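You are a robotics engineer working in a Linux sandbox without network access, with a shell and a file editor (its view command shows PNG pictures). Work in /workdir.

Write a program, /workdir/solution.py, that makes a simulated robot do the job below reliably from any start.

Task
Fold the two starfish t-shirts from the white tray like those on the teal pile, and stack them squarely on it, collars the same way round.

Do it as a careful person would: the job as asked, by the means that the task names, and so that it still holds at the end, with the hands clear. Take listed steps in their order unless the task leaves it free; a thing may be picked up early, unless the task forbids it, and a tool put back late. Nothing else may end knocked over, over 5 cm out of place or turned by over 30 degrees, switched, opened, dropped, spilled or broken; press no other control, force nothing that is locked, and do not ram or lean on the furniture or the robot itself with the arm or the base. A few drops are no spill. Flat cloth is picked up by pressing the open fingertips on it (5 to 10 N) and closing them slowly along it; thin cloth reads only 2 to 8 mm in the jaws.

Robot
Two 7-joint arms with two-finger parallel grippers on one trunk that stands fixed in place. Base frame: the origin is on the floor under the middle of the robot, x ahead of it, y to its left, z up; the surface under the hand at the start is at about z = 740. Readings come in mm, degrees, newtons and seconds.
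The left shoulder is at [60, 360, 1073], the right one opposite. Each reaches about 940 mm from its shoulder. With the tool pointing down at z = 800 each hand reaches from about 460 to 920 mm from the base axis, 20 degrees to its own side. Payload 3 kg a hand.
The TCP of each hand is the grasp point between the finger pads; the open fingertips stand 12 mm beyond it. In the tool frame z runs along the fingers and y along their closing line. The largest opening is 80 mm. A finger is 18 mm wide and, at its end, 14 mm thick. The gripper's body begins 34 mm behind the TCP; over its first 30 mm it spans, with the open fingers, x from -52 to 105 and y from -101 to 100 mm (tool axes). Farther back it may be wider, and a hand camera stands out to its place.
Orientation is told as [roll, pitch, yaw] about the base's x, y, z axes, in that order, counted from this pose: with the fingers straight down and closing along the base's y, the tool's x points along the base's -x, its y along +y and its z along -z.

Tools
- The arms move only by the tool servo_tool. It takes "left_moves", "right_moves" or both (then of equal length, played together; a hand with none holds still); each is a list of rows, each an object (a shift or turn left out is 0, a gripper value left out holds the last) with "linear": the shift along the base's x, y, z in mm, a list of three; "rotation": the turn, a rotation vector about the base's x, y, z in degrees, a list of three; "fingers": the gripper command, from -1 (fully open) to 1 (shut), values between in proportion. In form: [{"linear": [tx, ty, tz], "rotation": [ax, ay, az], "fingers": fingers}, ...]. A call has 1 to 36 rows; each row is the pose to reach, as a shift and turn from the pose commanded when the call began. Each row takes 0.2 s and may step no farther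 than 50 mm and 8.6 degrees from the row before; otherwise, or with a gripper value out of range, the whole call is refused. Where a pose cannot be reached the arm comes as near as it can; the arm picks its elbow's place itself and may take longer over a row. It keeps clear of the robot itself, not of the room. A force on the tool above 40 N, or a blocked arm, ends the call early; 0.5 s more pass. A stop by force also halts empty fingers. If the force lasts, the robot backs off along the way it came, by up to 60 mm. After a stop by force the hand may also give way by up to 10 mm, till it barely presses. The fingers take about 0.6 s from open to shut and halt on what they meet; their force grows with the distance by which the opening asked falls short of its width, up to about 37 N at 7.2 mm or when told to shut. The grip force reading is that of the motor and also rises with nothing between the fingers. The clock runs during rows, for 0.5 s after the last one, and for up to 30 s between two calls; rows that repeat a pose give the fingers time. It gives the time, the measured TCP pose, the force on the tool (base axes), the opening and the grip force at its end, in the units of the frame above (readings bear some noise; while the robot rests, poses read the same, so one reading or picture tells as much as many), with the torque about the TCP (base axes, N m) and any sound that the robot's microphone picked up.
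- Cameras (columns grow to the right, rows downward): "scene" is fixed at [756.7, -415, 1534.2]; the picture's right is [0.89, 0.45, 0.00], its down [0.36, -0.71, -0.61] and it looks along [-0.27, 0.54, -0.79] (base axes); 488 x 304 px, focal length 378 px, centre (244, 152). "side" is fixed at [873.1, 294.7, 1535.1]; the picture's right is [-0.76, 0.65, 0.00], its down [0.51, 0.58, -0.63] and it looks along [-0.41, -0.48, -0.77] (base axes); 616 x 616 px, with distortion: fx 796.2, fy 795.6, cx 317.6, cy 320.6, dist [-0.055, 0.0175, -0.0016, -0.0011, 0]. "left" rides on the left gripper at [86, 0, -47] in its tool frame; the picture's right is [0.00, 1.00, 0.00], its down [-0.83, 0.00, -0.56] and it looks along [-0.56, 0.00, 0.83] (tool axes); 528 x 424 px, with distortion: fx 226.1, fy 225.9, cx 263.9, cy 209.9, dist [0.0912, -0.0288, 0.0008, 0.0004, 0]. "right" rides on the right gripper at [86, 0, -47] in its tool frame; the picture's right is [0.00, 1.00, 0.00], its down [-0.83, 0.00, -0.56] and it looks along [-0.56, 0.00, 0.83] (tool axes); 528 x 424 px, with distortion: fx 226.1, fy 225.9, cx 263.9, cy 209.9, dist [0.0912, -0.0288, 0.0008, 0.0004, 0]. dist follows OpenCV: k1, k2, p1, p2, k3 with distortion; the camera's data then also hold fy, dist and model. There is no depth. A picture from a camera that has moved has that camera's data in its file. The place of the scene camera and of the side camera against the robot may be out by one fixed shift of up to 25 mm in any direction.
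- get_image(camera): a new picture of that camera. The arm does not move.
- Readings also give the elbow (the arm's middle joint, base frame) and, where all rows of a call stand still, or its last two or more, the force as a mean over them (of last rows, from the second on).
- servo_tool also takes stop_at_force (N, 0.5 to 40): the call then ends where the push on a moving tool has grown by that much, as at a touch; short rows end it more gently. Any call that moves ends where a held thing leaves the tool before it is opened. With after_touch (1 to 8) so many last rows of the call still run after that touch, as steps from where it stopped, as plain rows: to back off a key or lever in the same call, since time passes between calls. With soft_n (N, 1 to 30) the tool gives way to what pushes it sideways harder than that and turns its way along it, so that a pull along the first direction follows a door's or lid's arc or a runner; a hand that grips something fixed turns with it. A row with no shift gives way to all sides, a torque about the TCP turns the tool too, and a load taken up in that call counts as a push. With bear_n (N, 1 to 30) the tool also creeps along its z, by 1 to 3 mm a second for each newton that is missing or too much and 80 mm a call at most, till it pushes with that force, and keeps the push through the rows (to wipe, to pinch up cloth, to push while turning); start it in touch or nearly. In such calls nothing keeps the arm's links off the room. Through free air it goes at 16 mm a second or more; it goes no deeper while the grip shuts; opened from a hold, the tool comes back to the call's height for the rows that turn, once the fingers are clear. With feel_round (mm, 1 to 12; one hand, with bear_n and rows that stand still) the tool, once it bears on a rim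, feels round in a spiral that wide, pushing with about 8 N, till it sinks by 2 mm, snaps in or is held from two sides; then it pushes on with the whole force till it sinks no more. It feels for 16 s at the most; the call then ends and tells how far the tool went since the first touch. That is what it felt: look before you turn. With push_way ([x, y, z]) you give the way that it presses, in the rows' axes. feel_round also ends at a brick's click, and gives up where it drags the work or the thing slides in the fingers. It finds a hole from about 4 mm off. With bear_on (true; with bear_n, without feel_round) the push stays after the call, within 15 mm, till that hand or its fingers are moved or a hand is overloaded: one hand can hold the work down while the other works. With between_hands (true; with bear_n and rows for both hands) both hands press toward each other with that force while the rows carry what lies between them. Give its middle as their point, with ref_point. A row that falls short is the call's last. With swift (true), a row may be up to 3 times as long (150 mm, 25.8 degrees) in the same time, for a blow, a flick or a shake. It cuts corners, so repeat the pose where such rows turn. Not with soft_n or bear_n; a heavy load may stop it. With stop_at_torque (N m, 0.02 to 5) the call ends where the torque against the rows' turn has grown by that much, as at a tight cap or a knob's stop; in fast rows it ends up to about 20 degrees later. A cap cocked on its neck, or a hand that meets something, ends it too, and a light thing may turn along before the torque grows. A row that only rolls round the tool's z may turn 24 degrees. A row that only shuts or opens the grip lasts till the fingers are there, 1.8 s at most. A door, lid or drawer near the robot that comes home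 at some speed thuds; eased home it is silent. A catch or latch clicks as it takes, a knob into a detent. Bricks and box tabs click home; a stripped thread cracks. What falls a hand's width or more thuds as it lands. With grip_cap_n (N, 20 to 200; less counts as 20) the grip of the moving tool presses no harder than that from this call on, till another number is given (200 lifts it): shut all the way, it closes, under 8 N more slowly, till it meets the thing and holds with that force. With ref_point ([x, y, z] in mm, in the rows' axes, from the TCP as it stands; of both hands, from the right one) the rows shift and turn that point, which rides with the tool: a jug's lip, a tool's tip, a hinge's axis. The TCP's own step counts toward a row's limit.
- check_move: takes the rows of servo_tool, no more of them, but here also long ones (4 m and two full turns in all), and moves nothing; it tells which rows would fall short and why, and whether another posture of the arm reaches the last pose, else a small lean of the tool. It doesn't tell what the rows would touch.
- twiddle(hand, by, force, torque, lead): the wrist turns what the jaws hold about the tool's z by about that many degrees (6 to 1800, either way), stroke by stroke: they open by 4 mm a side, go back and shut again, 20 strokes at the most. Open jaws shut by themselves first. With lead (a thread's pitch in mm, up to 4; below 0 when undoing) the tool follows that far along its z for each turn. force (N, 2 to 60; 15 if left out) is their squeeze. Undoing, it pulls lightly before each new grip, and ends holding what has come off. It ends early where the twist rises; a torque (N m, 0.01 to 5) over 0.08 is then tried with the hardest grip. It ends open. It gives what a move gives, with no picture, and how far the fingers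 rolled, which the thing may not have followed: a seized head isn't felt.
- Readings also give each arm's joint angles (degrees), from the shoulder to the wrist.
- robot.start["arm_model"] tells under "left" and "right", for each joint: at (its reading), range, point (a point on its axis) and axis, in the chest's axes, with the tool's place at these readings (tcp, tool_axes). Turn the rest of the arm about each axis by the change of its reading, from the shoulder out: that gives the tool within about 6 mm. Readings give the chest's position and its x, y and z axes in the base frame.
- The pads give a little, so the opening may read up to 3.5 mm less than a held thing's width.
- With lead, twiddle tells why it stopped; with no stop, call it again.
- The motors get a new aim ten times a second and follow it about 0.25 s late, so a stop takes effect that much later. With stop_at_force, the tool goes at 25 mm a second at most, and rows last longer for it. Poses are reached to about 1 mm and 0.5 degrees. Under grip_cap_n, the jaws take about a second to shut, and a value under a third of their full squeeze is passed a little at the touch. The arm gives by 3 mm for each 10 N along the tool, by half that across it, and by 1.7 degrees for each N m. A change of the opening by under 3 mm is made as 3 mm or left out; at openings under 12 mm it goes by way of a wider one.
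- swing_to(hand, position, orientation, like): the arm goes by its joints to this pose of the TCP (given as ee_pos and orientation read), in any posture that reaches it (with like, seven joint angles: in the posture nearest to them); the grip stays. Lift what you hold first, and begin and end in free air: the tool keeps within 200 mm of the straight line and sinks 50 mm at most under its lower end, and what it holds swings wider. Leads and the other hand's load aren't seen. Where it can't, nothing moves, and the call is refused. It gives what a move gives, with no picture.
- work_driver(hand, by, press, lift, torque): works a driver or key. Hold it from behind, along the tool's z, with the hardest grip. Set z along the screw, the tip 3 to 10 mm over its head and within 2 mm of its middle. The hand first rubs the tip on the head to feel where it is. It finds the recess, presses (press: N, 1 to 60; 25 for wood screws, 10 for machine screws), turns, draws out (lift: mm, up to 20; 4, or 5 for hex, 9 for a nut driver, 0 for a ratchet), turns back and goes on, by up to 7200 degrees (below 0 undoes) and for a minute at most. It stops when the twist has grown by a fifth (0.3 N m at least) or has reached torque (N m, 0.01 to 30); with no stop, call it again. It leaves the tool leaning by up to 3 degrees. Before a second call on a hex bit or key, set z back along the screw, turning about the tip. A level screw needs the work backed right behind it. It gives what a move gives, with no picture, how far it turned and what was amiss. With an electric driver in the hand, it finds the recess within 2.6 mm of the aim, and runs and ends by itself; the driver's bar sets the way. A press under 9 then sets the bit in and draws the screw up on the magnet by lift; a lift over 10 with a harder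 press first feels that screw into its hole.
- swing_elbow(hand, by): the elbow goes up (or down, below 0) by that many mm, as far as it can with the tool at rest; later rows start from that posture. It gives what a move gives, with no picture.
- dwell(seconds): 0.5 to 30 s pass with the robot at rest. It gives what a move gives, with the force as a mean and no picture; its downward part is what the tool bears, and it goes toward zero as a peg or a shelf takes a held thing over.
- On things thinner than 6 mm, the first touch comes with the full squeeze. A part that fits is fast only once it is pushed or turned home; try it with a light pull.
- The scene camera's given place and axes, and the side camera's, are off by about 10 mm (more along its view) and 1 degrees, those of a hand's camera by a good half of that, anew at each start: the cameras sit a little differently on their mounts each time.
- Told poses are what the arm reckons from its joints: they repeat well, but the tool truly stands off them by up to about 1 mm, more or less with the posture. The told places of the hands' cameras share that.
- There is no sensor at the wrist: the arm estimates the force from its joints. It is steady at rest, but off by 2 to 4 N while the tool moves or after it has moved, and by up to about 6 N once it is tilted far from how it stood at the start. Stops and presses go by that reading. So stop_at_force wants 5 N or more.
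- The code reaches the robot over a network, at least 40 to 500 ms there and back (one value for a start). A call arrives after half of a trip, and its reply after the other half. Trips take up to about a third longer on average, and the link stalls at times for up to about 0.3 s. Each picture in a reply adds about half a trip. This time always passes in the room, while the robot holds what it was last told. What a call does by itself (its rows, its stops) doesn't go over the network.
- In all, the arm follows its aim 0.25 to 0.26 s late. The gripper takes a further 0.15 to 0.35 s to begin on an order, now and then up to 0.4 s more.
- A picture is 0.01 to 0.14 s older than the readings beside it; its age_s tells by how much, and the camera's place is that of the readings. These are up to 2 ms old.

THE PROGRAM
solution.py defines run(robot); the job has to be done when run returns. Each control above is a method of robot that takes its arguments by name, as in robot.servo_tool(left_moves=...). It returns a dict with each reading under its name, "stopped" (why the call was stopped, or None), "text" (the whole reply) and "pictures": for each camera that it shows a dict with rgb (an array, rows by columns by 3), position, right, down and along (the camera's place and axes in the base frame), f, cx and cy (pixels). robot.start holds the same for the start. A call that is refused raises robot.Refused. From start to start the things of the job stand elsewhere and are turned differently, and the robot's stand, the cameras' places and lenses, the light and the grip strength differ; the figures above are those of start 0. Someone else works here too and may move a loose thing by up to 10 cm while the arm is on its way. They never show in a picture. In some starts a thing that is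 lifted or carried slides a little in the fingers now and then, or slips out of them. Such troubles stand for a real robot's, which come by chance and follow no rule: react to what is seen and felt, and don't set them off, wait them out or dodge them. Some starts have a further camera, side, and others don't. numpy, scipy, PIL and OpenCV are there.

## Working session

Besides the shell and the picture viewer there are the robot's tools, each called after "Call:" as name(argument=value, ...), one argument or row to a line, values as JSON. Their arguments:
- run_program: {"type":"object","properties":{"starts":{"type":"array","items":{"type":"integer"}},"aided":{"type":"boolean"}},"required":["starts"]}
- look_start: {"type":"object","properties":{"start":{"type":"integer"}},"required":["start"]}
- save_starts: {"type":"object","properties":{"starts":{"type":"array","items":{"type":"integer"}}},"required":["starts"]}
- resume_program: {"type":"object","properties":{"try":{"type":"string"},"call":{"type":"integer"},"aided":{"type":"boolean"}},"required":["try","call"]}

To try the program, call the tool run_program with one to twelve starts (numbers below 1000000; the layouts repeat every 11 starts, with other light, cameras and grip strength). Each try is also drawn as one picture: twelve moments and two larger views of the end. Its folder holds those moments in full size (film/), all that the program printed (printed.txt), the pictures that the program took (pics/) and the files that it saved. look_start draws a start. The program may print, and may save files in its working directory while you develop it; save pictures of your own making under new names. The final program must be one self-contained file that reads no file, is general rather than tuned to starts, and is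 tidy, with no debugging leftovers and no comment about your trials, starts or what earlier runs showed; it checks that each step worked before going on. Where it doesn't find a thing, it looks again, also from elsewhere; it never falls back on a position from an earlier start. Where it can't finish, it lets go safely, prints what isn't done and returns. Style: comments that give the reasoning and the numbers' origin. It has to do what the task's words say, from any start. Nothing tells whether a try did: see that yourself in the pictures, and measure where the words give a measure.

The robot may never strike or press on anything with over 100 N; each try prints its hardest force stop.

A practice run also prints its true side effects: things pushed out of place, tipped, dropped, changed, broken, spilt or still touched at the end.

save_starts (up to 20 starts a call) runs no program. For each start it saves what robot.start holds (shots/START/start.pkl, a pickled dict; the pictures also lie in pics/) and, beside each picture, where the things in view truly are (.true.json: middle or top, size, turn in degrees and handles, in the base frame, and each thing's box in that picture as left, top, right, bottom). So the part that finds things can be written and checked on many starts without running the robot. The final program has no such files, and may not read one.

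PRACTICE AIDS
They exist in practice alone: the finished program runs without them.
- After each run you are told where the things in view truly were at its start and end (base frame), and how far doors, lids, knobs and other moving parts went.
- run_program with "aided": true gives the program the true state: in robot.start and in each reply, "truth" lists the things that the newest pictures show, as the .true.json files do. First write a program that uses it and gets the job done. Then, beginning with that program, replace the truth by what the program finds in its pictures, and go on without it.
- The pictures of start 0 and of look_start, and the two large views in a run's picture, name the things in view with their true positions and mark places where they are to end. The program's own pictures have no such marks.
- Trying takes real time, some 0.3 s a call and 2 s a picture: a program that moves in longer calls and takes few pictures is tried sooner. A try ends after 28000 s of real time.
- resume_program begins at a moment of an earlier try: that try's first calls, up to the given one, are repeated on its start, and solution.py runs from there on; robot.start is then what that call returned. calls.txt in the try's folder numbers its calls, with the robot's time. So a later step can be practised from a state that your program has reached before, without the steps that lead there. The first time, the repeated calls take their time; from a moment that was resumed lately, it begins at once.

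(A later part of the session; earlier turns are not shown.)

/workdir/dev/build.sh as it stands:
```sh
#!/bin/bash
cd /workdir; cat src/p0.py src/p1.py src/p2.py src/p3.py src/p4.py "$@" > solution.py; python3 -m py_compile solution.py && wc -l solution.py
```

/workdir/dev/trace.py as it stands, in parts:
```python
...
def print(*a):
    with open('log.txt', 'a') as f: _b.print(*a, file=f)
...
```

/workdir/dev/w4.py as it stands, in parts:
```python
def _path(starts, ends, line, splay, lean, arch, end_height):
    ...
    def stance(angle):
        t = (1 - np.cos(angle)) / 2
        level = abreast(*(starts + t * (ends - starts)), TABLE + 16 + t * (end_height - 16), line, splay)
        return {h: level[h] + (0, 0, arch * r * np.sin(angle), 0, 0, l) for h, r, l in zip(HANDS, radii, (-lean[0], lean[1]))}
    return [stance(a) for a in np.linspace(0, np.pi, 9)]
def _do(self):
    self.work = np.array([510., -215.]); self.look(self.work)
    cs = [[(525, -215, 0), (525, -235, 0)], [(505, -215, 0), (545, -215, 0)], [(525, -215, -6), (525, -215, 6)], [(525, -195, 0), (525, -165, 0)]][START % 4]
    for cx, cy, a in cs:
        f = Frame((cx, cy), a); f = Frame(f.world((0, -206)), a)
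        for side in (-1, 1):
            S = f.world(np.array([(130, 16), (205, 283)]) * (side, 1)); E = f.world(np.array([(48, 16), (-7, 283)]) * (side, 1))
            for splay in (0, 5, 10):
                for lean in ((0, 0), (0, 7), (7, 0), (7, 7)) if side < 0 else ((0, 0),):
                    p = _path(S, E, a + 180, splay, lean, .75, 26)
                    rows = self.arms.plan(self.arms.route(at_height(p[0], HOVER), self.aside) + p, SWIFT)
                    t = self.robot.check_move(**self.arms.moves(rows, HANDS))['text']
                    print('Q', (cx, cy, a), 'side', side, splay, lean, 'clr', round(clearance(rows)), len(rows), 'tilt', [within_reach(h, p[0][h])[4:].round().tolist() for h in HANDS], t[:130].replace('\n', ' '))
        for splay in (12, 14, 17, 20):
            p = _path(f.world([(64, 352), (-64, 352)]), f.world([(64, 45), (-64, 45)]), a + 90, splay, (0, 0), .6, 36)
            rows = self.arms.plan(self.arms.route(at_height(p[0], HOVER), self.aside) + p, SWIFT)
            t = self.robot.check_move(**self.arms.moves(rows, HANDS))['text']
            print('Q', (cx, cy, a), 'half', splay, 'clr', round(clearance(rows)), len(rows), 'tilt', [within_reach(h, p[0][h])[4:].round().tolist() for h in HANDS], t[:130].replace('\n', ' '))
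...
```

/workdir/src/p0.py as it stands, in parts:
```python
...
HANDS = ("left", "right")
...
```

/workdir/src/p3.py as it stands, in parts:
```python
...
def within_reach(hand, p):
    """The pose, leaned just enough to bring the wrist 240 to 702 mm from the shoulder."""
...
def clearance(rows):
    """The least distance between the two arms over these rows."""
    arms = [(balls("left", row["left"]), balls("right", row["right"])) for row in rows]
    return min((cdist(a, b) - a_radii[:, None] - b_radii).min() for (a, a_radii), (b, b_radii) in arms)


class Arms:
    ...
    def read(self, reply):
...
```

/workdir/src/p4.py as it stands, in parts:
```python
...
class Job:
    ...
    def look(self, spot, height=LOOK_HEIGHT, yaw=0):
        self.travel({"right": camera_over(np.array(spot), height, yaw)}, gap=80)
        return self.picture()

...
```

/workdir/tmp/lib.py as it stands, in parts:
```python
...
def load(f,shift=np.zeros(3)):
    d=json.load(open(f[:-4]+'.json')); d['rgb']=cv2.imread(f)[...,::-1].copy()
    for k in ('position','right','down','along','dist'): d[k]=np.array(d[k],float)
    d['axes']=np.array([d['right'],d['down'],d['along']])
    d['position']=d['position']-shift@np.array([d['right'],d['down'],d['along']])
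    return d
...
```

```bash
cd /workdir; cat runs/021_start*/log.txt | grep ^Q | sed 's/hand would fall short//; s/the arm would meet the other arm/MEET/; s/every row is in reach.*/OK/' | cut -c1-170
```

```text
Q (525, -215, 0) side -1 0 (0, 0) clr 18 19 tilt [[0.0, 0.0], [0.0, 0.0]] OK
Q (525, -215, 0) side -1 0 (0, 7) clr 18 19 tilt [[0.0, 0.0], [0.0, 7.0]] left : row 12, 14 (row 12: MEET; short by 11.0 mm and 0.0 degrees; another postur
Q (525, -215, 0) side -1 0 (7, 0) clr 21 19 tilt [[0.0, -7.0], [0.0, 0.0]] OK
Q (525, -215, 0) side -1 0 (7, 7) clr 21 19 tilt [[0.0, -7.0], [0.0, 7.0]] left : row 13 (row 13: MEET; short by 8.0 mm and 0.0 degrees; another posture of 
Q (525, -215, 0) side -1 5 (0, 0) clr 36 19 tilt [[5.0, -0.0], [-5.0, 0.0]] OK
Q (525, -215, 0) side -1 5 (0, 7) clr 37 19 tilt [[5.0, -0.0], [-5.0, 7.0]] left : row 13 (row 13: MEET; short by 8.0 mm and 0.0 degrees; another posture of 
Q (525, -215, 0) side -1 5 (7, 0) clr 50 19 tilt [[5.0, -7.0], [-5.0, 0.0]] OK
Q (525, -215, 0) side -1 5 (7, 7) clr 51 19 tilt [[5.0, -7.0], [-5.0, 7.0]] left : row 14 (row 14: MEET; short by 9.0 mm and 0.0 degrees; another posture of 
Q (525, -215, 0) side -1 10 (0, 0) clr 29 19 tilt [[10.0, -0.0], [-10.0, 0.0]] OK
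Q (525, -215, 0) side -1 10 (0, 7) clr 30 19 tilt [[10.0, -0.0], [-10.0, 7.0]] left : row 13 (row 13: MEET; short by 8.0 mm and 0.0 degrees; another posture of 
Q (525, -215, 0) side -1 10 (7, 0) clr 47 19 tilt [[10.0, -7.0], [-10.0, 0.0]] OK
Q (525, -215, 0) side -1 10 (7, 7) clr 48 19 tilt [[10.0, -7.0], [-10.0, 7.0]] left : row 12, 13 (row 12: MEET; short by 3.0 mm and 0.0 degrees; another posture
Q (525, -215, 0) side 1 0 (0, 0) clr 7 19 tilt [[0.0, 0.0], [0.0, 0.0]] OK
Q (525, -215, 0) side 1 5 (0, 0) clr 32 19 tilt [[5.0, -0.0], [-5.0, 0.0]] OK
Q (525, -215, 0) side 1 10 (0, 0) clr 53 19 tilt [[10.0, -0.0], [-10.0, 0.0]] OK
Q (525, -215, 0) half 12 clr 46 14 tilt [[-0.0, -12.0], [0.0, 12.0]] OK
Q (525, -215, 0) half 14 clr 58 14 tilt [[-0.0, -14.0], [0.0, 14.0]] OK
Q (525, -215, 0) half 17 clr 66 14 tilt [[-0.0, -17.0], [0.0, 17.0]] OK
Q (525, -215, 0) half 20 clr 74 14 tilt [[-0.0, -20.0], [0.0, 20.0]] OK
Q (525, -235, 0) side -1 0 (0, 0) clr 15 19 tilt [[0.0, 0.0], [0.0, 0.0]] OK
Q (525, -235, 0) side -1 0 (0, 7) clr 18 19 tilt [[0.0, 0.0], [0.0, 7.0]] left : row 12, 13 (row 12: MEET; short by 11.0 mm and 0.0 degrees; another postur
Q (525, -235, 0) side -1 0 (7, 0) clr 20 19 tilt [[0.0, -7.0], [0.0, 0.0]] OK
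Q (525, -235, 0) side -1 0 (7, 7) clr 20 19 tilt [[0.0, -7.0], [0.0, 7.0]] left : row 13 (row 13: MEET; short by 8.0 mm and 0.0 degrees; another posture of 
Q (525, -235, 0) side -1 5 (0, 0) clr 29 19 tilt [[5.0, -0.0], [-5.0, 0.0]] OK
Q (525, -235, 0) side -1 5 (0, 7) clr 29 19 tilt [[5.0, -0.0], [-5.0, 7.0]] left : row 12, 13 (row 12: MEET; short by 9.0 mm and 0.0 degrees; another posture
Q (525, -235, 0) side -1 5 (7, 0) clr 44 19 tilt [[5.0, -7.0], [-5.0, 0.0]] OK
Q (525, -235, 0) side -1 5 (7, 7) clr 45 19 tilt [[5.0, -7.0], [-5.0, 7.0]] left : row 13 (row 13: MEET; short by 8.0 mm and 0.0 degrees; another posture of 
Q (525, -235, 0) side -1 10 (0, 0) clr 21 19 tilt [[10.0, -0.0], [-10.0, 0.0]] OK
Q (525, -235, 0) side -1 10 (0, 7) clr 22 19 tilt [[10.0, -0.0], [-10.0, 7.0]] left : row 12, 13 (row 12: MEET; short by 8.0 mm and 0.0 degrees; another posture
Q (525, -235, 0) side -1 10 (7, 0) clr 38 19 tilt [[10.0, -7.0], [-10.0, 0.0]] OK
Q (525, -235, 0) side -1 10 (7, 7) clr 38 19 tilt [[10.0, -7.0], [-10.0, 7.0]] left : row 12, 13 (row 12: MEET; short by 9.0 mm and 0.0 degrees; another posture
Q (525, -235, 0) side 1 0 (0, 0) clr 6 19 tilt [[0.0, 0.0], [0.0, 0.0]] OK
Q (525, -235, 0) side 1 5 (0, 0) clr 31 19 tilt [[5.0, -0.0], [-5.0, 0.0]] OK
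Q (525, -235, 0) side 1 10 (0, 0) clr 53 19 tilt [[10.0, -0.0], [-10.0, 0.0]] OK
Q (525, -235, 0) half 12 clr 49 14 tilt [[2.0, -13.0], [0.0, 12.0]] OK
Q (525, -235, 0) half 14 clr 59 14 tilt [[1.0, -15.0], [0.0, 14.0]] OK
Q (525, -235, 0) half 17 clr 66 14 tilt [[-0.0, -17.0], [0.0, 17.0]] OK
Q (525, -235, 0) half 20 clr 74 14 tilt [[-0.0, -20.0], [0.0, 20.0]] OK
Q (505, -215, 0) side -1 0 (0, 0) clr 20 19 tilt [[0.0, 0.0], [0.0, 0.0]] left : row 12, 14 (row 12: MEET; short by 5.0 mm and 0.0 degrees; another posture
Q (505, -215, 0) side -1 0 (0, 7) clr 21 19 tilt [[0.0, 0.0], [0.0, 7.0]] left : row 13 (row 13: MEET; short by 8.0 mm and 0.0 degrees; another posture of 
Q (505, -215, 0) side -1 0 (7, 0) clr 24 19 tilt [[0.0, -7.0], [0.0, 0.0]] left : row 12, 14 (row 12: MEET; short by 8.0 mm and 0.0 degrees; another posture
Q (505, -215, 0) side -1 0 (7, 7) clr 25 19 tilt [[0.0, -7.0], [0.0, 7.0]] left : row 12, 13 (row 12: MEET; short by 11.0 mm and 0.0 degrees; another postur
Q (505, -215, 0) side -1 5 (0, 0) clr 27 19 tilt [[5.0, -0.0], [-5.0, 0.0]] left : row 12, 13 (row 12: MEET; short by 3.0 mm and 0.0 degrees; another posture
Q (505, -215, 0) side -1 5 (0, 7) clr 27 19 tilt [[5.0, -0.0], [-5.0, 7.0]] left : row 12, 14 (row 12: MEET; short by 5.0 mm and 0.0 degrees; another posture
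Q (505, -215, 0) side -1 5 (7, 0) clr 43 19 tilt [[5.0, -7.0], [-5.0, 0.0]] left : row 13 (row 13: MEET; short by 8.0 mm and 0.0 degrees; another posture of 
Q (505, -215, 0) side -1 5 (7, 7) clr 44 19 tilt [[5.0, -7.0], [-5.0, 7.0]] left : row 12, 14 (row 12: MEET; short by 8.0 mm and 0.0 degrees; another posture
Q (505, -215, 0) side -1 10 (0, 0) clr 19 19 tilt [[10.0, -0.0], [-10.0, 0.0]] left : row 12, 13 (row 12: MEET; short by 11.0 mm and 0.0 degrees; another postur
Q (505, -215, 0) side -1 10 (0, 7) clr 20 19 tilt [[10.0, -0.0], [-10.0, 7.0]] left : row 12, 13 (row 12: MEET; short by 9.0 mm and 0.0 degrees; another posture
Q (505, -215, 0) side -1 10 (7, 0) clr 37 19 tilt [[10.0, -7.0], [-10.0, 0.0]] left : row 12, 13 (row 12: MEET; short by 5.0 mm and 0.0 degrees; another posture
Q (505, -215, 0) side -1 10 (7, 7) clr 38 19 tilt [[10.0, -7.0], [-10.0, 7.0]] left : row 13 (row 13: MEET; short by 8.0 mm and 0.0 degrees; another posture of 
Q (505, -215, 0) side 1 0 (0, 0) clr 13 19 tilt [[0.0, 0.0], [0.0, 0.0]] left : row 11 (row 11: MEET; short by 31.0 mm and 0.0 degrees; another posture of
Q (505, -215, 0) side 1 5 (0, 0) clr 38 19 tilt [[5.0, -0.0], [-5.0, 0.0]] left : row 11 (row 11: MEET; short by 31.0 mm and 0.0 degrees; another posture of
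Q (505, -215, 0) side 1 10 (0, 0) clr 61 19 tilt [[10.0, -0.0], [-10.0, 0.0]] right : row 10, 11, 12, 13, 14, 15, 16, 17, 18, 19 (row 10: MEET; short by 6.0 mm
Q (505, -215, 0) half 12 clr 48 14 tilt [[-0.0, -12.0], [0.0, 12.0]] OK
Q (505, -215, 0) half 14 clr 57 14 tilt [[-0.0, -14.0], [0.0, 14.0]] OK
Q (505, -215, 0) half 17 clr 64 14 tilt [[-0.0, -17.0], [0.0, 17.0]] OK
Q (505, -215, 0) half 20 clr 72 14 tilt [[-0.0, -20.0], [0.0, 20.0]] OK
Q (545, -215, 0) side -1 0 (0, 0) clr 13 19 tilt [[0.0, 0.0], [0.0, 0.0]] left : row 12, 13 (row 12: MEET; short by 3.0 mm and 0.0 degrees; another posture
Q (545, -215, 0) side -1 0 (0, 7) clr 14 19 tilt [[0.0, 0.0], [0.0, 7.0]] left : row 13 (row 13: MEET; short by 8.0 mm and 0.0 degrees; another posture of 
Q (545, -215, 0) side -1 0 (7, 0) clr 17 19 tilt [[0.0, -7.0], [0.0, 0.0]] left : row 12, 13 (row 12: MEET; short by 12.0 mm and 0.0 degrees; another postur
Q (545, -215, 0) side -1 0 (7, 7) clr 17 19 tilt [[0.0, -7.0], [0.0, 7.0]] left : row 12, 13 (row 12: MEET; short by 8.0 mm and 0.0 degrees; another posture
Q (545, -215, 0) side -1 5 (0, 0) clr 35 19 tilt [[5.0, -0.0], [-5.0, 0.0]] left : row 12, 13 (row 12: MEET; short by 11.0 mm and 0.0 degrees; another postur
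Q (545, -215, 0) side -1 5 (0, 7) clr 41 19 tilt [[5.0, -0.0], [-5.0, 7.0]] left : row 12, 14 (row 12: MEET; short by 9.0 mm and 0.0 degrees; another posture
Q (545, -215, 0) side -1 5 (7, 0) clr 45 19 tilt [[5.0, -7.0], [-5.0, 0.0]] left : row 12, 13 (row 12: MEET; short by 8.0 mm and 0.0 degrees; another posture
Q (545, -215, 0) side -1 5 (7, 7) clr 45 19 tilt [[5.0, -7.0], [-5.0, 7.0]] left : row 12, 13 (row 12: MEET; short by 6.0 mm and 0.0 degrees; another posture
Q (545, -215, 0) side -1 10 (0, 0) clr 38 19 tilt [[10.0, -0.0], [-10.0, 0.0]] left : row 12, 14 (row 12: MEET; short by 11.0 mm and 0.0 degrees; another postur
Q (545, -215, 0) side -1 10 (0, 7) clr 39 19 tilt [[10.0, -0.0], [-10.0, 7.0]] left : row 12, 14 (row 12: MEET; short by 12.0 mm and 0.0 degrees; another postur
Q (545, -215, 0) side -1 10 (7, 0) clr 55 19 tilt [[10.0, -7.0], [-10.0, 0.0]] right : row 10, 11, 12, 13, 14, 15, 16, 17, 18, 19 (row 10: MEET; short by 3.0 mm
Q (545, -215, 0) side -1 10 (7, 7) clr 56 19 tilt [[10.0, -7.0], [-10.0, 7.0]] left : row 12, 14 (row 12: MEET; short by 8.0 mm and 0.0 degrees; another posture
Q (545, -215, 0) side 1 0 (0, 0) clr 1 19 tilt [[0.0, 0.0], [0.0, 0.0]] right : row 10, 11, 12, 13, 14, 15, 16, 17, 18, 19 (row 10: MEET; short by 6.0 mm
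Q (545, -215, 0) side 1 5 (0, 0) clr 26 19 tilt [[5.0, -0.0], [-5.0, 0.0]] left : row 11, 16 (row 11: MEET; short by 9.0 mm and 0.0 degrees; another posture
Q (545, -215, 0) side 1 10 (0, 0) clr 45 19 tilt [[10.0, -0.0], [-10.0, 0.0]] left : row 11 (row 11: MEET; short by 31.0 mm and 0.0 degrees; another posture of
Q (545, -215, 0) half 12 clr 48 14 tilt [[2.0, -14.0], [0.0, 12.0]] OK
Q (545, -215, 0) half 14 clr 59 14 tilt [[2.0, -15.0], [0.0, 14.0]] OK
Q (545, -215, 0) half 17 clr 67 14 tilt [[-0.0, -17.0], [0.0, 17.0]] OK
Q (545, -215, 0) half 20 clr 74 14 tilt [[-0.0, -20.0], [0.0, 20.0]] OK
Q (525, -215, -6) side -1 0 (0, 0) clr 23 18 tilt [[0.0, 0.0], [0.0, 0.0]] OK
Q (525, -215, -6) side -1 0 (0, 7) clr 24 18 tilt [[0.0, 0.0], [0.0, 7.0]] OK
Q (525, -215, -6) side -1 0 (7, 0) clr 28 18 tilt [[0.0, -7.0], [0.0, 0.0]] OK
Q (525, -215, -6) side -1 0 (7, 7) clr 31 18 tilt [[0.0, -7.0], [0.0, 7.0]] OK
Q (525, -215, -6) side -1 5 (0, 0) clr 43 18 tilt [[5.0, -1.0], [-5.0, 1.0]] OK
Q (525, -215, -6) side -1 5 (0, 7) clr 44 18 tilt [[5.0, -1.0], [-5.0, 8.0]] OK
Q (525, -215, -6) side -1 5 (7, 0) clr 58 18 tilt [[5.0, -8.0], [-5.0, 1.0]] OK
Q (525, -215, -6) side -1 5 (7, 7) clr 61 18 tilt [[5.0, -8.0], [-5.0, 8.0]] OK
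Q (525, -215, -6) side -1 10 (0, 0) clr 37 18 tilt [[10.0, -1.0], [-10.0, 1.0]] OK
Q (525, -215, -6) side -1 10 (0, 7) clr 38 18 tilt [[10.0, -1.0], [-10.0, 8.0]] OK
Q (525, -215, -6) side -1 10 (7, 0) clr 56 18 tilt [[10.0, -8.0], [-10.0, 1.0]] OK
Q (525, -215, -6) side -1 10 (7, 7) clr 57 18 tilt [[10.0, -8.0], [-10.0, 8.0]] OK
Q (525, -215, -6) side 1 0 (0, 0) clr 14 18 tilt [[0.0, 0.0], [0.0, 0.0]] OK
Q (525, -215, -6) side 1 5 (0, 0) clr 39 18 tilt [[5.0, -1.0], [-5.0, 1.0]] OK
Q (525, -215, -6) side 1 10 (0, 0) clr 61 18 tilt [[10.0, -1.0], [-10.0, 1.0]] OK
Q (525, -215, -6) half 12 clr 47 14 tilt [[2.0, -15.0], [1.0, 12.0]] OK
Q (525, -215, -6) half 14 clr 57 14 tilt [[1.0, -16.0], [1.0, 14.0]] OK
Q (525, -215, -6) half 17 clr 65 14 tilt [[-1.0, -18.0], [2.0, 17.0]] OK
Q (525, -215, -6) half 20 clr 72 14 tilt [[-2.0, -20.0], [2.0, 20.0]] OK
Q (525, -215, 6) side -1 0 (0, 0) clr 5 19 tilt [[0.0, 0.0], [0.0, 0.0]] left : row 12, 13 (row 12: MEET; short by 12.0 mm and 0.0 degrees; another postur
Q (525, -215, 6) side -1 0 (0, 7) clr 11 19 tilt [[0.0, 0.0], [0.0, 7.0]] left : row 12, 13 (row 12: MEET; short by 6.0 mm and 0.0 degrees; another posture
Q (525, -215, 6) side -1 0 (7, 0) clr 15 19 tilt [[0.0, -7.0], [0.0, 0.0]] left : row 12, 14 (row 12: MEET; short by 9.0 mm and 0.0 degrees; another posture
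Q (525, -215, 6) side -1 0 (7, 7) clr 13 19 tilt [[0.0, -7.0], [0.0, 7.0]] left : row 12, 14 (row 12: MEET; short by 11.0 mm and 0.0 degrees; another postur
Q (525, -215, 6) side -1 5 (0, 0) clr 28 19 tilt [[5.0, 1.0], [-5.0, -1.0]] left : row 12, 13 (row 12: MEET; short by 11.0 mm and 0.0 degrees; another postur
Q (525, -215, 6) side -1 5 (0, 7) clr 33 19 tilt [[5.0, 1.0], [-5.0, 6.0]] left : row 12, 13 (row 12: MEET; short by 6.0 mm and 0.0 degrees; another posture
Q (525, -215, 6) side -1 5 (7, 0) clr 39 19 tilt [[5.0, -6.0], [-5.0, -1.0]] left : row 12, 13 (row 12: MEET; short by 9.0 mm and 0.0 degrees; another posture
Q (525, -215, 6) side -1 5 (7, 7) clr 43 19 tilt [[5.0, -6.0], [-5.0, 6.0]] left : row 12, 14 (row 12: MEET; short by 9.0 mm and 0.0 degrees; another posture
Q (525, -215, 6) side -1 10 (0, 0) clr 24 19 tilt [[10.0, 1.0], [-10.0, -1.0]] left : row 12, 13 (row 12: MEET; short by 8.0 mm and 0.0 degrees; another posture
Q (525, -215, 6) side -1 10 (0, 7) clr 25 19 tilt [[10.0, 1.0], [-10.0, 6.0]] left : row 12, 13 (row 12: MEET; short by 12.0 mm and 0.0 degrees; another postur
Q (525, -215, 6) side -1 10 (7, 0) clr 40 19 tilt [[10.0, -6.0], [-10.0, -1.0]] left : row 12, 13 (row 12: MEET; short by 9.0 mm and 0.0 degrees; another posture
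Q (525, -215, 6) side -1 10 (7, 7) clr 41 19 tilt [[10.0, -6.0], [-10.0, 6.0]] left : row 12, 14 (row 12: MEET; short by 12.0 mm and 0.0 degrees; another postur
Q (525, -215, 6) side 1 0 (0, 0) clr 2 19 tilt [[0.0, 0.0], [0.0, 0.0]] left : row 11 (row 11: MEET; short by 31.0 mm and 0.0 degrees; another posture of
Q (525, -215, 6) side 1 5 (0, 0) clr 27 19 tilt [[5.0, 1.0], [-5.0, -1.0]] right : row 10, 11, 12, 13, 14, 15, 16, 17, 18, 19 (row 10: MEET; short by 6.0 mm
Q (525, -215, 6) side 1 10 (0, 0) clr 47 19 tilt [[10.0, 1.0], [-10.0, -1.0]] right : row 10, 11, 12, 13, 14, 15, 16, 17, 18, 19 (row 10: MEET; short by 6.0 mm
Q (525, -215, 6) half 12 clr 50 15 tilt [[1.0, -12.0], [-1.0, 12.0]] OK
Q (525, -215, 6) half 14 clr 59 15 tilt [[1.0, -14.0], [-1.0, 14.0]] OK
Q (525, -215, 6) half 17 clr 67 15 tilt [[2.0, -17.0], [-2.0, 17.0]] OK
Q (525, -215, 6) half 20 clr 74 15 tilt [[2.0, -20.0], [-2.0, 20.0]] OK
Q (525, -195, 0) side -1 0 (0, 0) clr 20 19 tilt [[0.0, 0.0], [0.0, 0.0]] OK
Q (525, -195, 0) side -1 0 (0, 7) clr 18 19 tilt [[0.0, 0.0], [0.0, 7.0]] left : row 12, 13 (row 12: MEET; short by 6.0 mm and 0.0 degrees; another posture
Q (525, -195, 0) side -1 0 (7, 0) clr 21 19 tilt [[0.0, -7.0], [0.0, 0.0]] OK
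Q (525, -195, 0) side -1 0 (7, 7) clr 22 19 tilt [[0.0, -7.0], [0.0, 7.0]] left : row 12, 14 (row 12: MEET; short by 6.0 mm and 0.0 degrees; another posture
Q (525, -195, 0) side -1 5 (0, 0) clr 42 19 tilt [[5.0, -0.0], [-5.0, 0.0]] OK
Q (525, -195, 0) side -1 5 (0, 7) clr 45 19 tilt [[5.0, -0.0], [-5.0, 7.0]] left : row 12, 14 (row 12: MEET; short by 5.0 mm and 0.0 degrees; another posture
Q (525, -195, 0) side -1 5 (7, 0) clr 51 19 tilt [[5.0, -7.0], [-5.0, 0.0]] OK
Q (525, -195, 0) side -1 5 (7, 7) clr 52 19 tilt [[5.0, -7.0], [-5.0, 7.0]] left : row 12, 14 (row 12: MEET; short by 11.0 mm and 0.0 degrees; another postur
Q (525, -195, 0) side -1 10 (0, 0) clr 38 19 tilt [[10.0, -0.0], [-10.0, 0.0]] OK
Q (525, -195, 0) side -1 10 (0, 7) clr 39 19 tilt [[10.0, -0.0], [-10.0, 7.0]] left : row 12, 13 (row 12: MEET; short by 5.0 mm and 0.0 degrees; another posture
Q (525, -195, 0) side -1 10 (7, 0) clr 57 19 tilt [[10.0, -7.0], [-10.0, 0.0]] OK
Q (525, -195, 0) side -1 10 (7, 7) clr 58 19 tilt [[10.0, -7.0], [-10.0, 7.0]] left : row 13 (row 13: MEET; short by 8.0 mm and 0.0 degrees; another posture of 
Q (525, -195, 0) side 1 0 (0, 0) clr 8 19 tilt [[0.0, 0.0], [0.0, 0.0]] OK
Q (525, -195, 0) side 1 5 (0, 0) clr 32 19 tilt [[5.0, -0.0], [-5.0, 0.0]] OK
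Q (525, -195, 0) side 1 10 (0, 0) clr 53 19 tilt [[10.0, -0.0], [-10.0, 0.0]] OK
Q (525, -195, 0) half 12 clr 47 14 tilt [[-0.0, -12.0], [0.0, 12.0]] OK
Q (525, -195, 0) half 14 clr 58 14 tilt [[-0.0, -14.0], [0.0, 14.0]] OK
Q (525, -195, 0) half 17 clr 66 14 tilt [[-0.0, -17.0], [0.0, 17.0]] OK
Q (525, -195, 0) half 20 clr 74 14 tilt [[-0.0, -20.0], [0.0, 20.0]] OK
Q (525, -165, 0) side -1 0 (0, 0) clr 20 19 tilt [[0.0, 0.0], [0.0, 0.0]] OK
Q (525, -165, 0) side -1 0 (0, 7) clr 18 19 tilt [[0.0, 0.0], [0.0, 7.0]] left : row 13 (row 13: MEET; short by 8.0 mm and 0.0 degrees; another posture of 
Q (525, -165, 0) side -1 0 (7, 0) clr 22 19 tilt [[0.0, -7.0], [0.0, 0.0]] OK
Q (525, -165, 0) side -1 0 (7, 7) clr 23 19 tilt [[0.0, -7.0], [0.0, 7.0]] left : row 14 (row 14: MEET; short by 9.0 mm and 0.0 degrees; another posture of 
Q (525, -165, 0) side -1 5 (0, 0) clr 46 19 tilt [[5.0, -0.0], [-5.0, 0.0]] OK
Q (525, -165, 0) side -1 5 (0, 7) clr 47 19 tilt [[5.0, -0.0], [-5.0, 7.0]] left : row 12, 14 (row 12: MEET; short by 11.0 mm and 0.0 degrees; another postur
Q (525, -165, 0) side -1 5 (7, 0) clr 51 19 tilt [[5.0, -7.0], [-5.0, 0.0]] OK
Q (525, -165, 0) side -1 5 (7, 7) clr 53 19 tilt [[5.0, -7.0], [-5.0, 7.0]] right : row 10, 11, 12, 13, 14, 15, 16, 17, 18, 19 (row 10: MEET; short by 2.0 mm
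Q (525, -165, 0) side -1 10 (0, 0) clr 54 19 tilt [[10.0, -0.0], [-10.0, 0.0]] OK
Q (525, -165, 0) side -1 10 (0, 7) clr 55 19 tilt [[10.0, -0.0], [-10.0, 7.0]] right : row 10, 11, 12, 13, 14, 15, 16, 17, 18, 19 (row 10: MEET; short by 3.0 mm
Q (525, -165, 0) side -1 10 (7, 0) clr 75 19 tilt [[10.0, -7.0], [-10.0, 0.0]] OK
Q (525, -165, 0) side -1 10 (7, 7) clr 75 19 tilt [[10.0, -7.0], [-10.0, 7.0]] left : row 12, 13 (row 12: MEET; short by 12.0 mm and 0.0 degrees; another postur
Q (525, -165, 0) side 1 0 (0, 0) clr 9 19 tilt [[0.0, 0.0], [0.0, 0.0]] OK
Q (525, -165, 0) side 1 5 (0, 0) clr 33 19 tilt [[5.0, -0.0], [-5.0, 0.0]] OK
Q (525, -165, 0) side 1 10 (0, 0) clr 54 19 tilt [[10.0, -0.0], [-10.0, 0.0]] OK
Q (525, -165, 0) half 12 clr 48 14 tilt [[-0.0, -12.0], [0.0, 12.0]] OK
Q (525, -165, 0) half 14 clr 59 14 tilt [[-0.0, -14.0], [0.0, 14.0]] OK
Q (525, -165, 0) half 17 clr 67 14 tilt [[-0.0, -17.0], [0.0, 17.0]] OK
Q (525, -165, 0) half 20 clr 74 14 tilt [[-0.0, -20.0], [0.0, 20.0]] OK
```

```bash
cd /workdir; python3 - <<'E'
s=open('dev/w4.py').read()
s=s.replace("(0, 0, arch * r * np.sin(angle), 0, 0, l)","(0, 0, arch * r * np.sin(angle), -180*(h == 'right'), 0, l)")
s=s.replace("((0, 0), (0, 7), (7, 0), (7, 7))","((0, 0), (7, 0))").replace("(12, 14, 17, 20)","()")
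s=s.replace("""print('Q', (cx, cy, a), 'side', side, splay, lean, 'clr', round(clearance(rows)), len(rows), 'tilt', [within_reach(h, p[0][h])[4:].round().tolist() for h in HANDS], t[:130].replace('\\n', ' '))""",
"""print('Q', (cx, cy, a), side, splay, lean, round(clearance(rows)), 'OK' if 'every row' in t else t[:90])""")
s=s.replace("self.look(self.work)","self.look(self.work); print(self.arms.reply['left_elbow'], self.arms.reply['right_elbow'], self.arms.reply['chest position'])")
open('dev/w4.py','w').write(s)
E
dev/build.sh dev/trace.py dev/w4.py
```

```text
1214 solution.py
```

Call:
run_program(
  starts=[0,1,2],
  aided=true,
)

```text
start 0: the program ran to its end; ended at 7 s after 20 calls; force stops 0; side effects: none; picture: runs/022_start0/film.png
truly, at the start (base frame, mm): orange t-shirt middle [366.0, -182.0, 780.0], its own corners (two of the hem, then the upper outer ends) [[451.0, -178.0, 751.0], [374.0, -150.0, 746.0], [308.0, -102.0, 747.0], [383.0, -265.0, 751.0]], the middle of its top edge [281.0, -203.0, 755.0], 19% lying open; blue t-shirt middle [805.0, -101.0, 770.0], its own corners (two of the hem, then the upper outer ends) [[844.0, -67.0, 742.0], [849.0, -128.0, 741.0], [840.0, -174.0, 741.0], [767.0, -81.0, 741.0]], the middle of its top edge [834.0, -152.0, 768.0], 20% lying open; t-shirt tray middle [452.0, -193.0, 762.0], turned -102.0 degrees; blue gift tray middle [608.0, 340.0, 755.0], turned -90.0 degrees
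truly, at the end (base frame, mm): orange t-shirt middle [366.0, -182.0, 780.0], its own corners (two of the hem, then the upper outer ends) [[451.0, -178.0, 751.0], [374.0, -150.0, 746.0], [308.0, -102.0, 747.0], [383.0, -265.0, 751.0]], the middle of its top edge [281.0, -203.0, 755.0], 19% lying open; blue t-shirt middle [805.0, -101.0, 770.0], its own corners (two of the hem, then the upper outer ends) [[844.0, -67.0, 742.0], [849.0, -128.0, 741.0], [840.0, -174.0, 741.0], [767.0, -81.0, 741.0]], the middle of its top edge [834.0, -152.0, 768.0], 20% lying open; blue gift tray middle [608.0, 340.0, 755.0], turned -90.0 degrees; t-shirt tray middle [452.0, -193.0, 762.0], turned -102.0 degrees
end 1.6 13

start 1: the program ran to its end; ended at 3 s after 20 calls; force stops 0; side effects: none; picture: runs/022_start1/film.png
truly, at the start (base frame, mm): orange t-shirt middle [398.0, -178.0, 780.0], its own corners (two of the hem, then the upper outer ends) [[483.0, -175.0, 751.0], [407.0, -145.0, 746.0], [341.0, -97.0, 747.0], [414.0, -261.0, 751.0]], the middle of its top edge [312.0, -197.0, 755.0], 19% lying open; blue t-shirt middle [809.0, -132.0, 770.0], its own corners (two of the hem, then the upper outer ends) [[854.0, -106.0, 742.0], [847.0, -167.0, 741.0], [830.0, -210.0, 741.0], [775.0, -105.0, 741.0]], the middle of its top edge [828.0, -188.0, 768.0], 20% lying open; t-shirt tray middle [484.0, -190.0, 762.0], turned -102.0 degrees; blue gift tray middle [608.0, 290.0, 755.0], turned -90.0 degrees
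truly, at the end (base frame, mm): orange t-shirt middle [398.0, -178.0, 780.0], its own corners (two of the hem, then the upper outer ends) [[483.0, -175.0, 751.0], [407.0, -145.0, 746.0], [341.0, -97.0, 747.0], [414.0, -261.0, 751.0]], the middle of its top edge [312.0, -197.0, 755.0], 19% lying open; blue t-shirt middle [809.0, -132.0, 770.0], its own corners (two of the hem, then the upper outer ends) [[854.0, -106.0, 742.0], [847.0, -167.0, 741.0], [830.0, -210.0, 741.0], [775.0, -105.0, 741.0]], the middle of its top edge [828.0, -188.0, 768.0], 20% lying open; blue gift tray middle [608.0, 290.0, 755.0], turned -90.0 degrees; t-shirt tray middle [484.0, -190.0, 762.0], turned -102.0 degrees
end 1.6 12

start 2: the program ran to its end; ended at 10 s after 20 calls; force stops 0; side effects: none; picture: runs/022_start2/film.png
truly, at the start (base frame, mm): orange t-shirt middle [392.0, -329.0, 780.0], its own corners (two of the hem, then the upper outer ends) [[467.0, -290.0, 751.0], [385.0, -296.0, 746.0], [305.0, -280.0, 747.0], [441.0, -397.0, 751.0]], the middle of its top edge [322.0, -383.0, 755.0], 19% lying open; blue t-shirt middle [827.0, -184.0, 770.0], its own corners (two of the hem, then the upper outer ends) [[877.0, -168.0, 742.0], [857.0, -226.0, 741.0], [830.0, -265.0, 741.0], [800.0, -150.0, 741.0]], the middle of its top edge [833.0, -243.0, 768.0], 20% lying open; t-shirt tray middle [474.0, -303.0, 762.0], turned -77.0 degrees; blue gift tray middle [608.0, 240.0, 755.0], turned -90.0 degrees
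truly, at the end (base frame, mm): orange t-shirt middle [392.0, -329.0, 780.0], its own corners (two of the hem, then the upper outer ends) [[467.0, -290.0, 751.0], [385.0, -296.0, 746.0], [305.0, -280.0, 747.0], [441.0, -397.0, 751.0]], the middle of its top edge [322.0, -383.0, 755.0], 19% lying open; blue t-shirt middle [827.0, -184.0, 770.0], its own corners (two of the hem, then the upper outer ends) [[877.0, -168.0, 742.0], [857.0, -226.0, 741.0], [830.0, -265.0, 741.0], [800.0, -150.0, 741.0]], the middle of its top edge [833.0, -243.0, 768.0], 20% lying open; blue gift tray middle [608.0, 240.0, 755.0], turned -90.0 degrees; t-shirt tray middle [474.0, -303.0, 762.0], turned -77.0 degrees
end 2.3 16
```

```bash
cd /workdir; cat runs/022_start*/log.txt | grep -E '^Q|^\[' | sed 's/hand would fall short//; s/the arm would meet the other arm/MEET/' | cut -c1-170
```

```text
[60.9, 341.1, 1399.0] [190.0, -334.0, 1372.1] [0.4, 0.0, 1072.9]
Q (525, -215, 0) -1 0 (0, 0) 18 OK
Q (525, -215, 0) -1 0 (7, 0) 21 OK
Q (525, -215, 0) -1 5 (0, 0) 36 OK
Q (525, -215, 0) -1 5 (7, 0) 50 OK
Q (525, -215, 0) -1 10 (0, 0) 29 OK
Q (525, -215, 0) -1 10 (7, 0) 47 OK
Q (525, -215, 0) 1 0 (0, 0) 7 OK
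Q (525, -215, 0) 1 5 (0, 0) 32 OK
Q (525, -215, 0) 1 10 (0, 0) 53 OK
Q (525, -235, 0) -1 0 (0, 0) 15 OK
Q (525, -235, 0) -1 0 (7, 0) 20 OK
Q (525, -235, 0) -1 5 (0, 0) 29 OK
Q (525, -235, 0) -1 5 (7, 0) 44 OK
Q (525, -235, 0) -1 10 (0, 0) 21 OK
Q (525, -235, 0) -1 10 (7, 0) 38 OK
Q (525, -235, 0) 1 0 (0, 0) 6 OK
Q (525, -235, 0) 1 5 (0, 0) 31 OK
Q (525, -235, 0) 1 10 (0, 0) 53 OK
[66.0, 348.0, 1399.2] [189.0, -333.0, 1372.0] [0.2, 0.2, 1073.0]
Q (505, -215, 0) -1 0 (0, 0) 20 OK
Q (505, -215, 0) -1 0 (7, 0) 24 OK
Q (505, -215, 0) -1 5 (0, 0) 27 OK
Q (505, -215, 0) -1 5 (7, 0) 43 OK
Q (505, -215, 0) -1 10 (0, 0) 19 OK
Q (505, -215, 0) -1 10 (7, 0) 37 OK
Q (505, -215, 0) 1 0 (0, 0) 13 OK
Q (505, -215, 0) 1 5 (0, 0) 38 OK
Q (505, -215, 0) 1 10 (0, 0) 61 OK
Q (545, -215, 0) -1 0 (0, 0) 13 OK
Q (545, -215, 0) -1 0 (7, 0) 17 OK
Q (545, -215, 0) -1 5 (0, 0) 35 OK
Q (545, -215, 0) -1 5 (7, 0) 45 OK
Q (545, -215, 0) -1 10 (0, 0) 38 OK
Q (545, -215, 0) -1 10 (7, 0) 55 OK
Q (545, -215, 0) 1 0 (0, 0) 1 OK
Q (545, -215, 0) 1 5 (0, 0) 26 OK
Q (545, -215, 0) 1 10 (0, 0) 45 OK
[65.0, 344.9, 1398.9] [190.1, -337.1, 1371.8] [-0.2, 0.2, 1073.0]
Q (525, -215, -6) -1 0 (0, 0) 23 OK
Q (525, -215, -6) -1 0 (7, 0) 28 OK
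Q (525, -215, -6) -1 5 (0, 0) 43 OK
Q (525, -215, -6) -1 5 (7, 0) 58 OK
Q (525, -215, -6) -1 10 (0, 0) 37 OK
Q (525, -215, -6) -1 10 (7, 0) 56 OK
Q (525, -215, -6) 1 0 (0, 0) 14 OK
Q (525, -215, -6) 1 5 (0, 0) 39 OK
Q (525, -215, -6) 1 10 (0, 0) 61 OK
Q (525, -215, 6) -1 0 (0, 0) 5 OK
Q (525, -215, 6) -1 0 (7, 0) 15 OK
Q (525, -215, 6) -1 5 (0, 0) 28 OK
Q (525, -215, 6) -1 5 (7, 0) 39 OK
Q (525, -215, 6) -1 10 (0, 0) 24 OK
Q (525, -215, 6) -1 10 (7, 0) 40 OK
Q (525, -215, 6) 1 0 (0, 0) 2 OK
Q (525, -215, 6) 1 5 (0, 0) 27 OK
Q (525, -215, 6) 1 10 (0, 0) 47 OK
```

```bash
cd /workdir; python3 - <<'E'
import pickle,glob
for s in (35,30,36,27):
    out=[]
    for f in sorted(glob.glob(f'runs/020_start{s}/v*.pkl')):
        d=pickle.load(open(f,'rb'))
        for o in d['truth']:
            if 'tray' in o['name'] and 'gift' not in o['name']:
                e=(o['centre'],o.get('yaw'))
                if not out or out[-1][1]!=e: out.append((f[-7:-4],e))
    print(s,out)
E
grep -v "^ *T " runs/020_start35/log.txt | sed -n 12,52p | cut -c1-170
```

```text
35 []
30 [('001', ([888.0, -525.0, 762.0], 180.0))]
36 [('001', ([889.0, -527.0, 762.0], 180.0))]
27 [('001', ([889.0, -430.0, 762.0], 180.0))]
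  TRAY (array([ 475., -300.]), np.float64(13.1), np.float64(1.001)) shift [-1.5 -6.5 -4.6] edge -53.0 work [ 510. -218.]
 13 _do/slide_tray               n= 3 t= 19.4 dt=2.1 real=2 |l [410, 113, 975] F=[-1, 2, 2] g=79.9 |r [588, -366, 902] F=[0, 1, 1] g=43.9
 14 _do/slide_tray               n= 3 t= 20.6 dt=1.2 real=1 |r [588, -367, 771] F=[0, -1, 0] g=43.9
 15 _do/slide_tray               n= 1 t= 22.1 dt=1.5 real=11 |r [588, -368, 771] F=[1, 0, 0] g=3.1
 16 _do/slide_tray               n=19 t= 26.5 dt=4.4 real=84 |r [795, -618, 771] F=[0, 0, -1] g=3.1
 17 slide_tray/put_down          n= 1 t= 27.8 dt=1.3 real=24 |r [795, -618, 772] F=[0, 0, -1] g=39.8
 18 slide_tray/put_down          n= 3 t= 29.8 dt=2.0 real=4 |r [795, -618, 902] F=[0, -1, 0] g=39.8
 19 _do/slide_tray               n= 5 t= 32.3 dt=2.5 real=2 |l [410, 112, 975] F=[0, 3, 1] g=79.9 |r [769, -488, 1143] F=[0, -1, -1] g=79.9
  TRAY (array([ 888., -519.]), np.float64(-90.5), np.float64(1.004)) shift [-1.5 -6.5 -4.6] edge -53.0 work [ 510. -218.]
 21 _do/find                     n= 3 t= 34.2 dt=1.9 real=2 |l [410, 112, 976] F=[0, 0, 0] g=79.9 |r [764, -208, 1145] F=[1, -2, 0] g=79.9
  VIEW 1 blue area=23 at [ 835. -184.] cut=False open=0.2 top=840.0
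  LIE ov=0.441 s=0.91 up=True at [ 752. -230.] ang=-127 fold=109,-1 {'shoulder': (0, 1), 'hem': (0, 0), 'sleeve': (0, 0)}
RESULT None view=1 area=23 ov=0.232 s=0.938 off=[244. -15.] ang=-125 up=True [146, 42, 146, 200, 109, 207]
 23 draw_out/find                n= 1 t= 36.2 dt=2.0 real=2 |l [410, 112, 974] F=[1, 1, 1] g=79.9 |r [766, -213, 1144] F=[-1, -1, 1] g=79.9
  VIEW 2 blue area=19 at [ 821. -187.] cut=False open=0.2 top=840.0
 25 shake_out/draw_out           n=10 t= 39.4 dt=3.2 real=4 |l [410, 112, 975] F=[1, 2, 1] g=79.9 |r [804, -177, 910] F=[-1, -1, 0] g=39.8
 26 shake_out/draw_out           n= 2 t= 40.4 dt=1.0 real=10 |r [804, -178, 826] F=[0, -1, 1] g=39.8
 27 shake_out/draw_out           n= 1 t= 41.7 dt=1.3 real=17 |r [804, -178, 825] F=[1, 0, 0] g=3.1
 28 shake_out/draw_out           n=35 t= 50.1 dt=8.4 real=165 |r [511, -448, 796] F=[0, -1, 0] g=2.7
 29 draw_out/put_down            n= 1 t= 51.6 dt=1.5 real=27 |r [511, -448, 796] F=[0, -2, 0] g=49.6
 30 draw_out/put_down            n= 3 t= 52.8 dt=1.2 real=10 |r [510, -488, 905] F=[0, 0, -1] g=49.6
 31 shake_out/find               n= 4 t= 54.5 dt=1.7 real=2 |l [410, 113, 975] F=[0, 1, 1] g=79.9 |r [573, -218, 1145] F=[-1, 0, -1] g=79.9
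  VIEW 3 blue area=31 at [ 513. -345.] cut=False open=0.26 top=807.0
 33 _do/shake_out                n= 7 t= 57.8 dt=3.3 real=2 |l [538, -254, 835] F=[0, 2, 0] g=29.6 |r [519, -559, 1020] F=[0, 0, 0] g=79.9
 34 _pi/pinch                    n= 2 t= 59.6 dt=1.8 real=20 |l [537, -254, 765] F=[-1, 1, 0] g=29.6
 35 _pi/pinch                    n= 7 t= 66.5 dt=6.9 real=113 |l [538, -256, 755] F=[-1, 1, 7] g=2.4
 36 _do/shake_out                n=26 t= 72.5 dt=6.0 real=102 |l [509, -16, 986] F=[-2, 2, 0] g=2.4
 37 _do/shake_out                n= 3 t= 74.8 dt=2.3 real=28 |r [541, -305, 1064] F=[0, 1, 0] g=79.9
  VIEW 4 blue area=34 at [ 510. -160.] cut=False open=0.28 top=979.0
 39 _do/shake_out                n= 4 t= 77.2 dt=2.4 real=15 |r [478, -284, 836] F=[-1, 0, 0] g=29.6
 40 _pi/pinch                    n= 2 t= 78.4 dt=1.2 real=9 |r [478, -285, 764] F=[0, 0, 0] g=29.6
 41 _pi/pinch                    n= 7 t= 81.7 dt=3.3 real=44 |r [478, -284, 759] F=[1, -1, 6] g=4.1
 42 _do/shake_out                n=20 t= 86.3 dt=4.6 real=94 |l [303, -12, 1057] F=[2, 1, 2] g=2.4 |r [302, -364, 1054] F=[1, 1, 0] g=3.7
 43 shake_out/stretch_and_lay    n=19 t= 88.9 dt=2.6 real=46 |l [303, 16, 1058] F=[0, -3, 0] g=2.4 |r [303, -393, 1055] F=[0, 3, -1] g=3.7
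 44 shake_out/stretch_and_lay    n=12 t= 92.2 dt=3.3 real=71 |l [662, 13, 765] F=[0, -1, 1] g=2.0 |r [663, -389, 766] F=[-1, 3, 1] g=3.7
 45 stretch_and_lay/put_down     n= 1 t= 93.4 dt=1.2 real=30 |l [662, 15, 764] F=[-1, 2, 0] g=30.3 |r [662, -390, 765] F=[-1, 0, 1] g=29.6
 46 stretch_and_lay/put_down     n= 2 t= 94.6 dt=1.2 real=18 |l [662, 14, 845] F=[-1, 1, 1] g=30.3 |r [662, -389, 845] F=[0, 0, 1] g=29.6
 47 _do/find                     n= 5 t= 97.1 dt=2.5 real=4 |l [411, 110, 974] F=[0, 1, 0] g=30.3 |r [573, -220, 1143] F=[0, 0, 0] g=79.6
  VIEW 5 blue area=85 at [ 572. -229.] cut=False open=0.7 top=775.0
  LIE ov=0.937 s=0.97 up=False at [ 627. -234.] ang=0 fold=91,81 {'shoulder': (0, 0), 'hem': (2, 2), 'sleeve': (0, 0)}
RESULT ('shake', 'straight', 6, 18) view=5 area=85 ov=0.784 s=0.929 off=[ 97. -12.] ang=1 up=False [39, 17, 8, 47, 7, 15]
```

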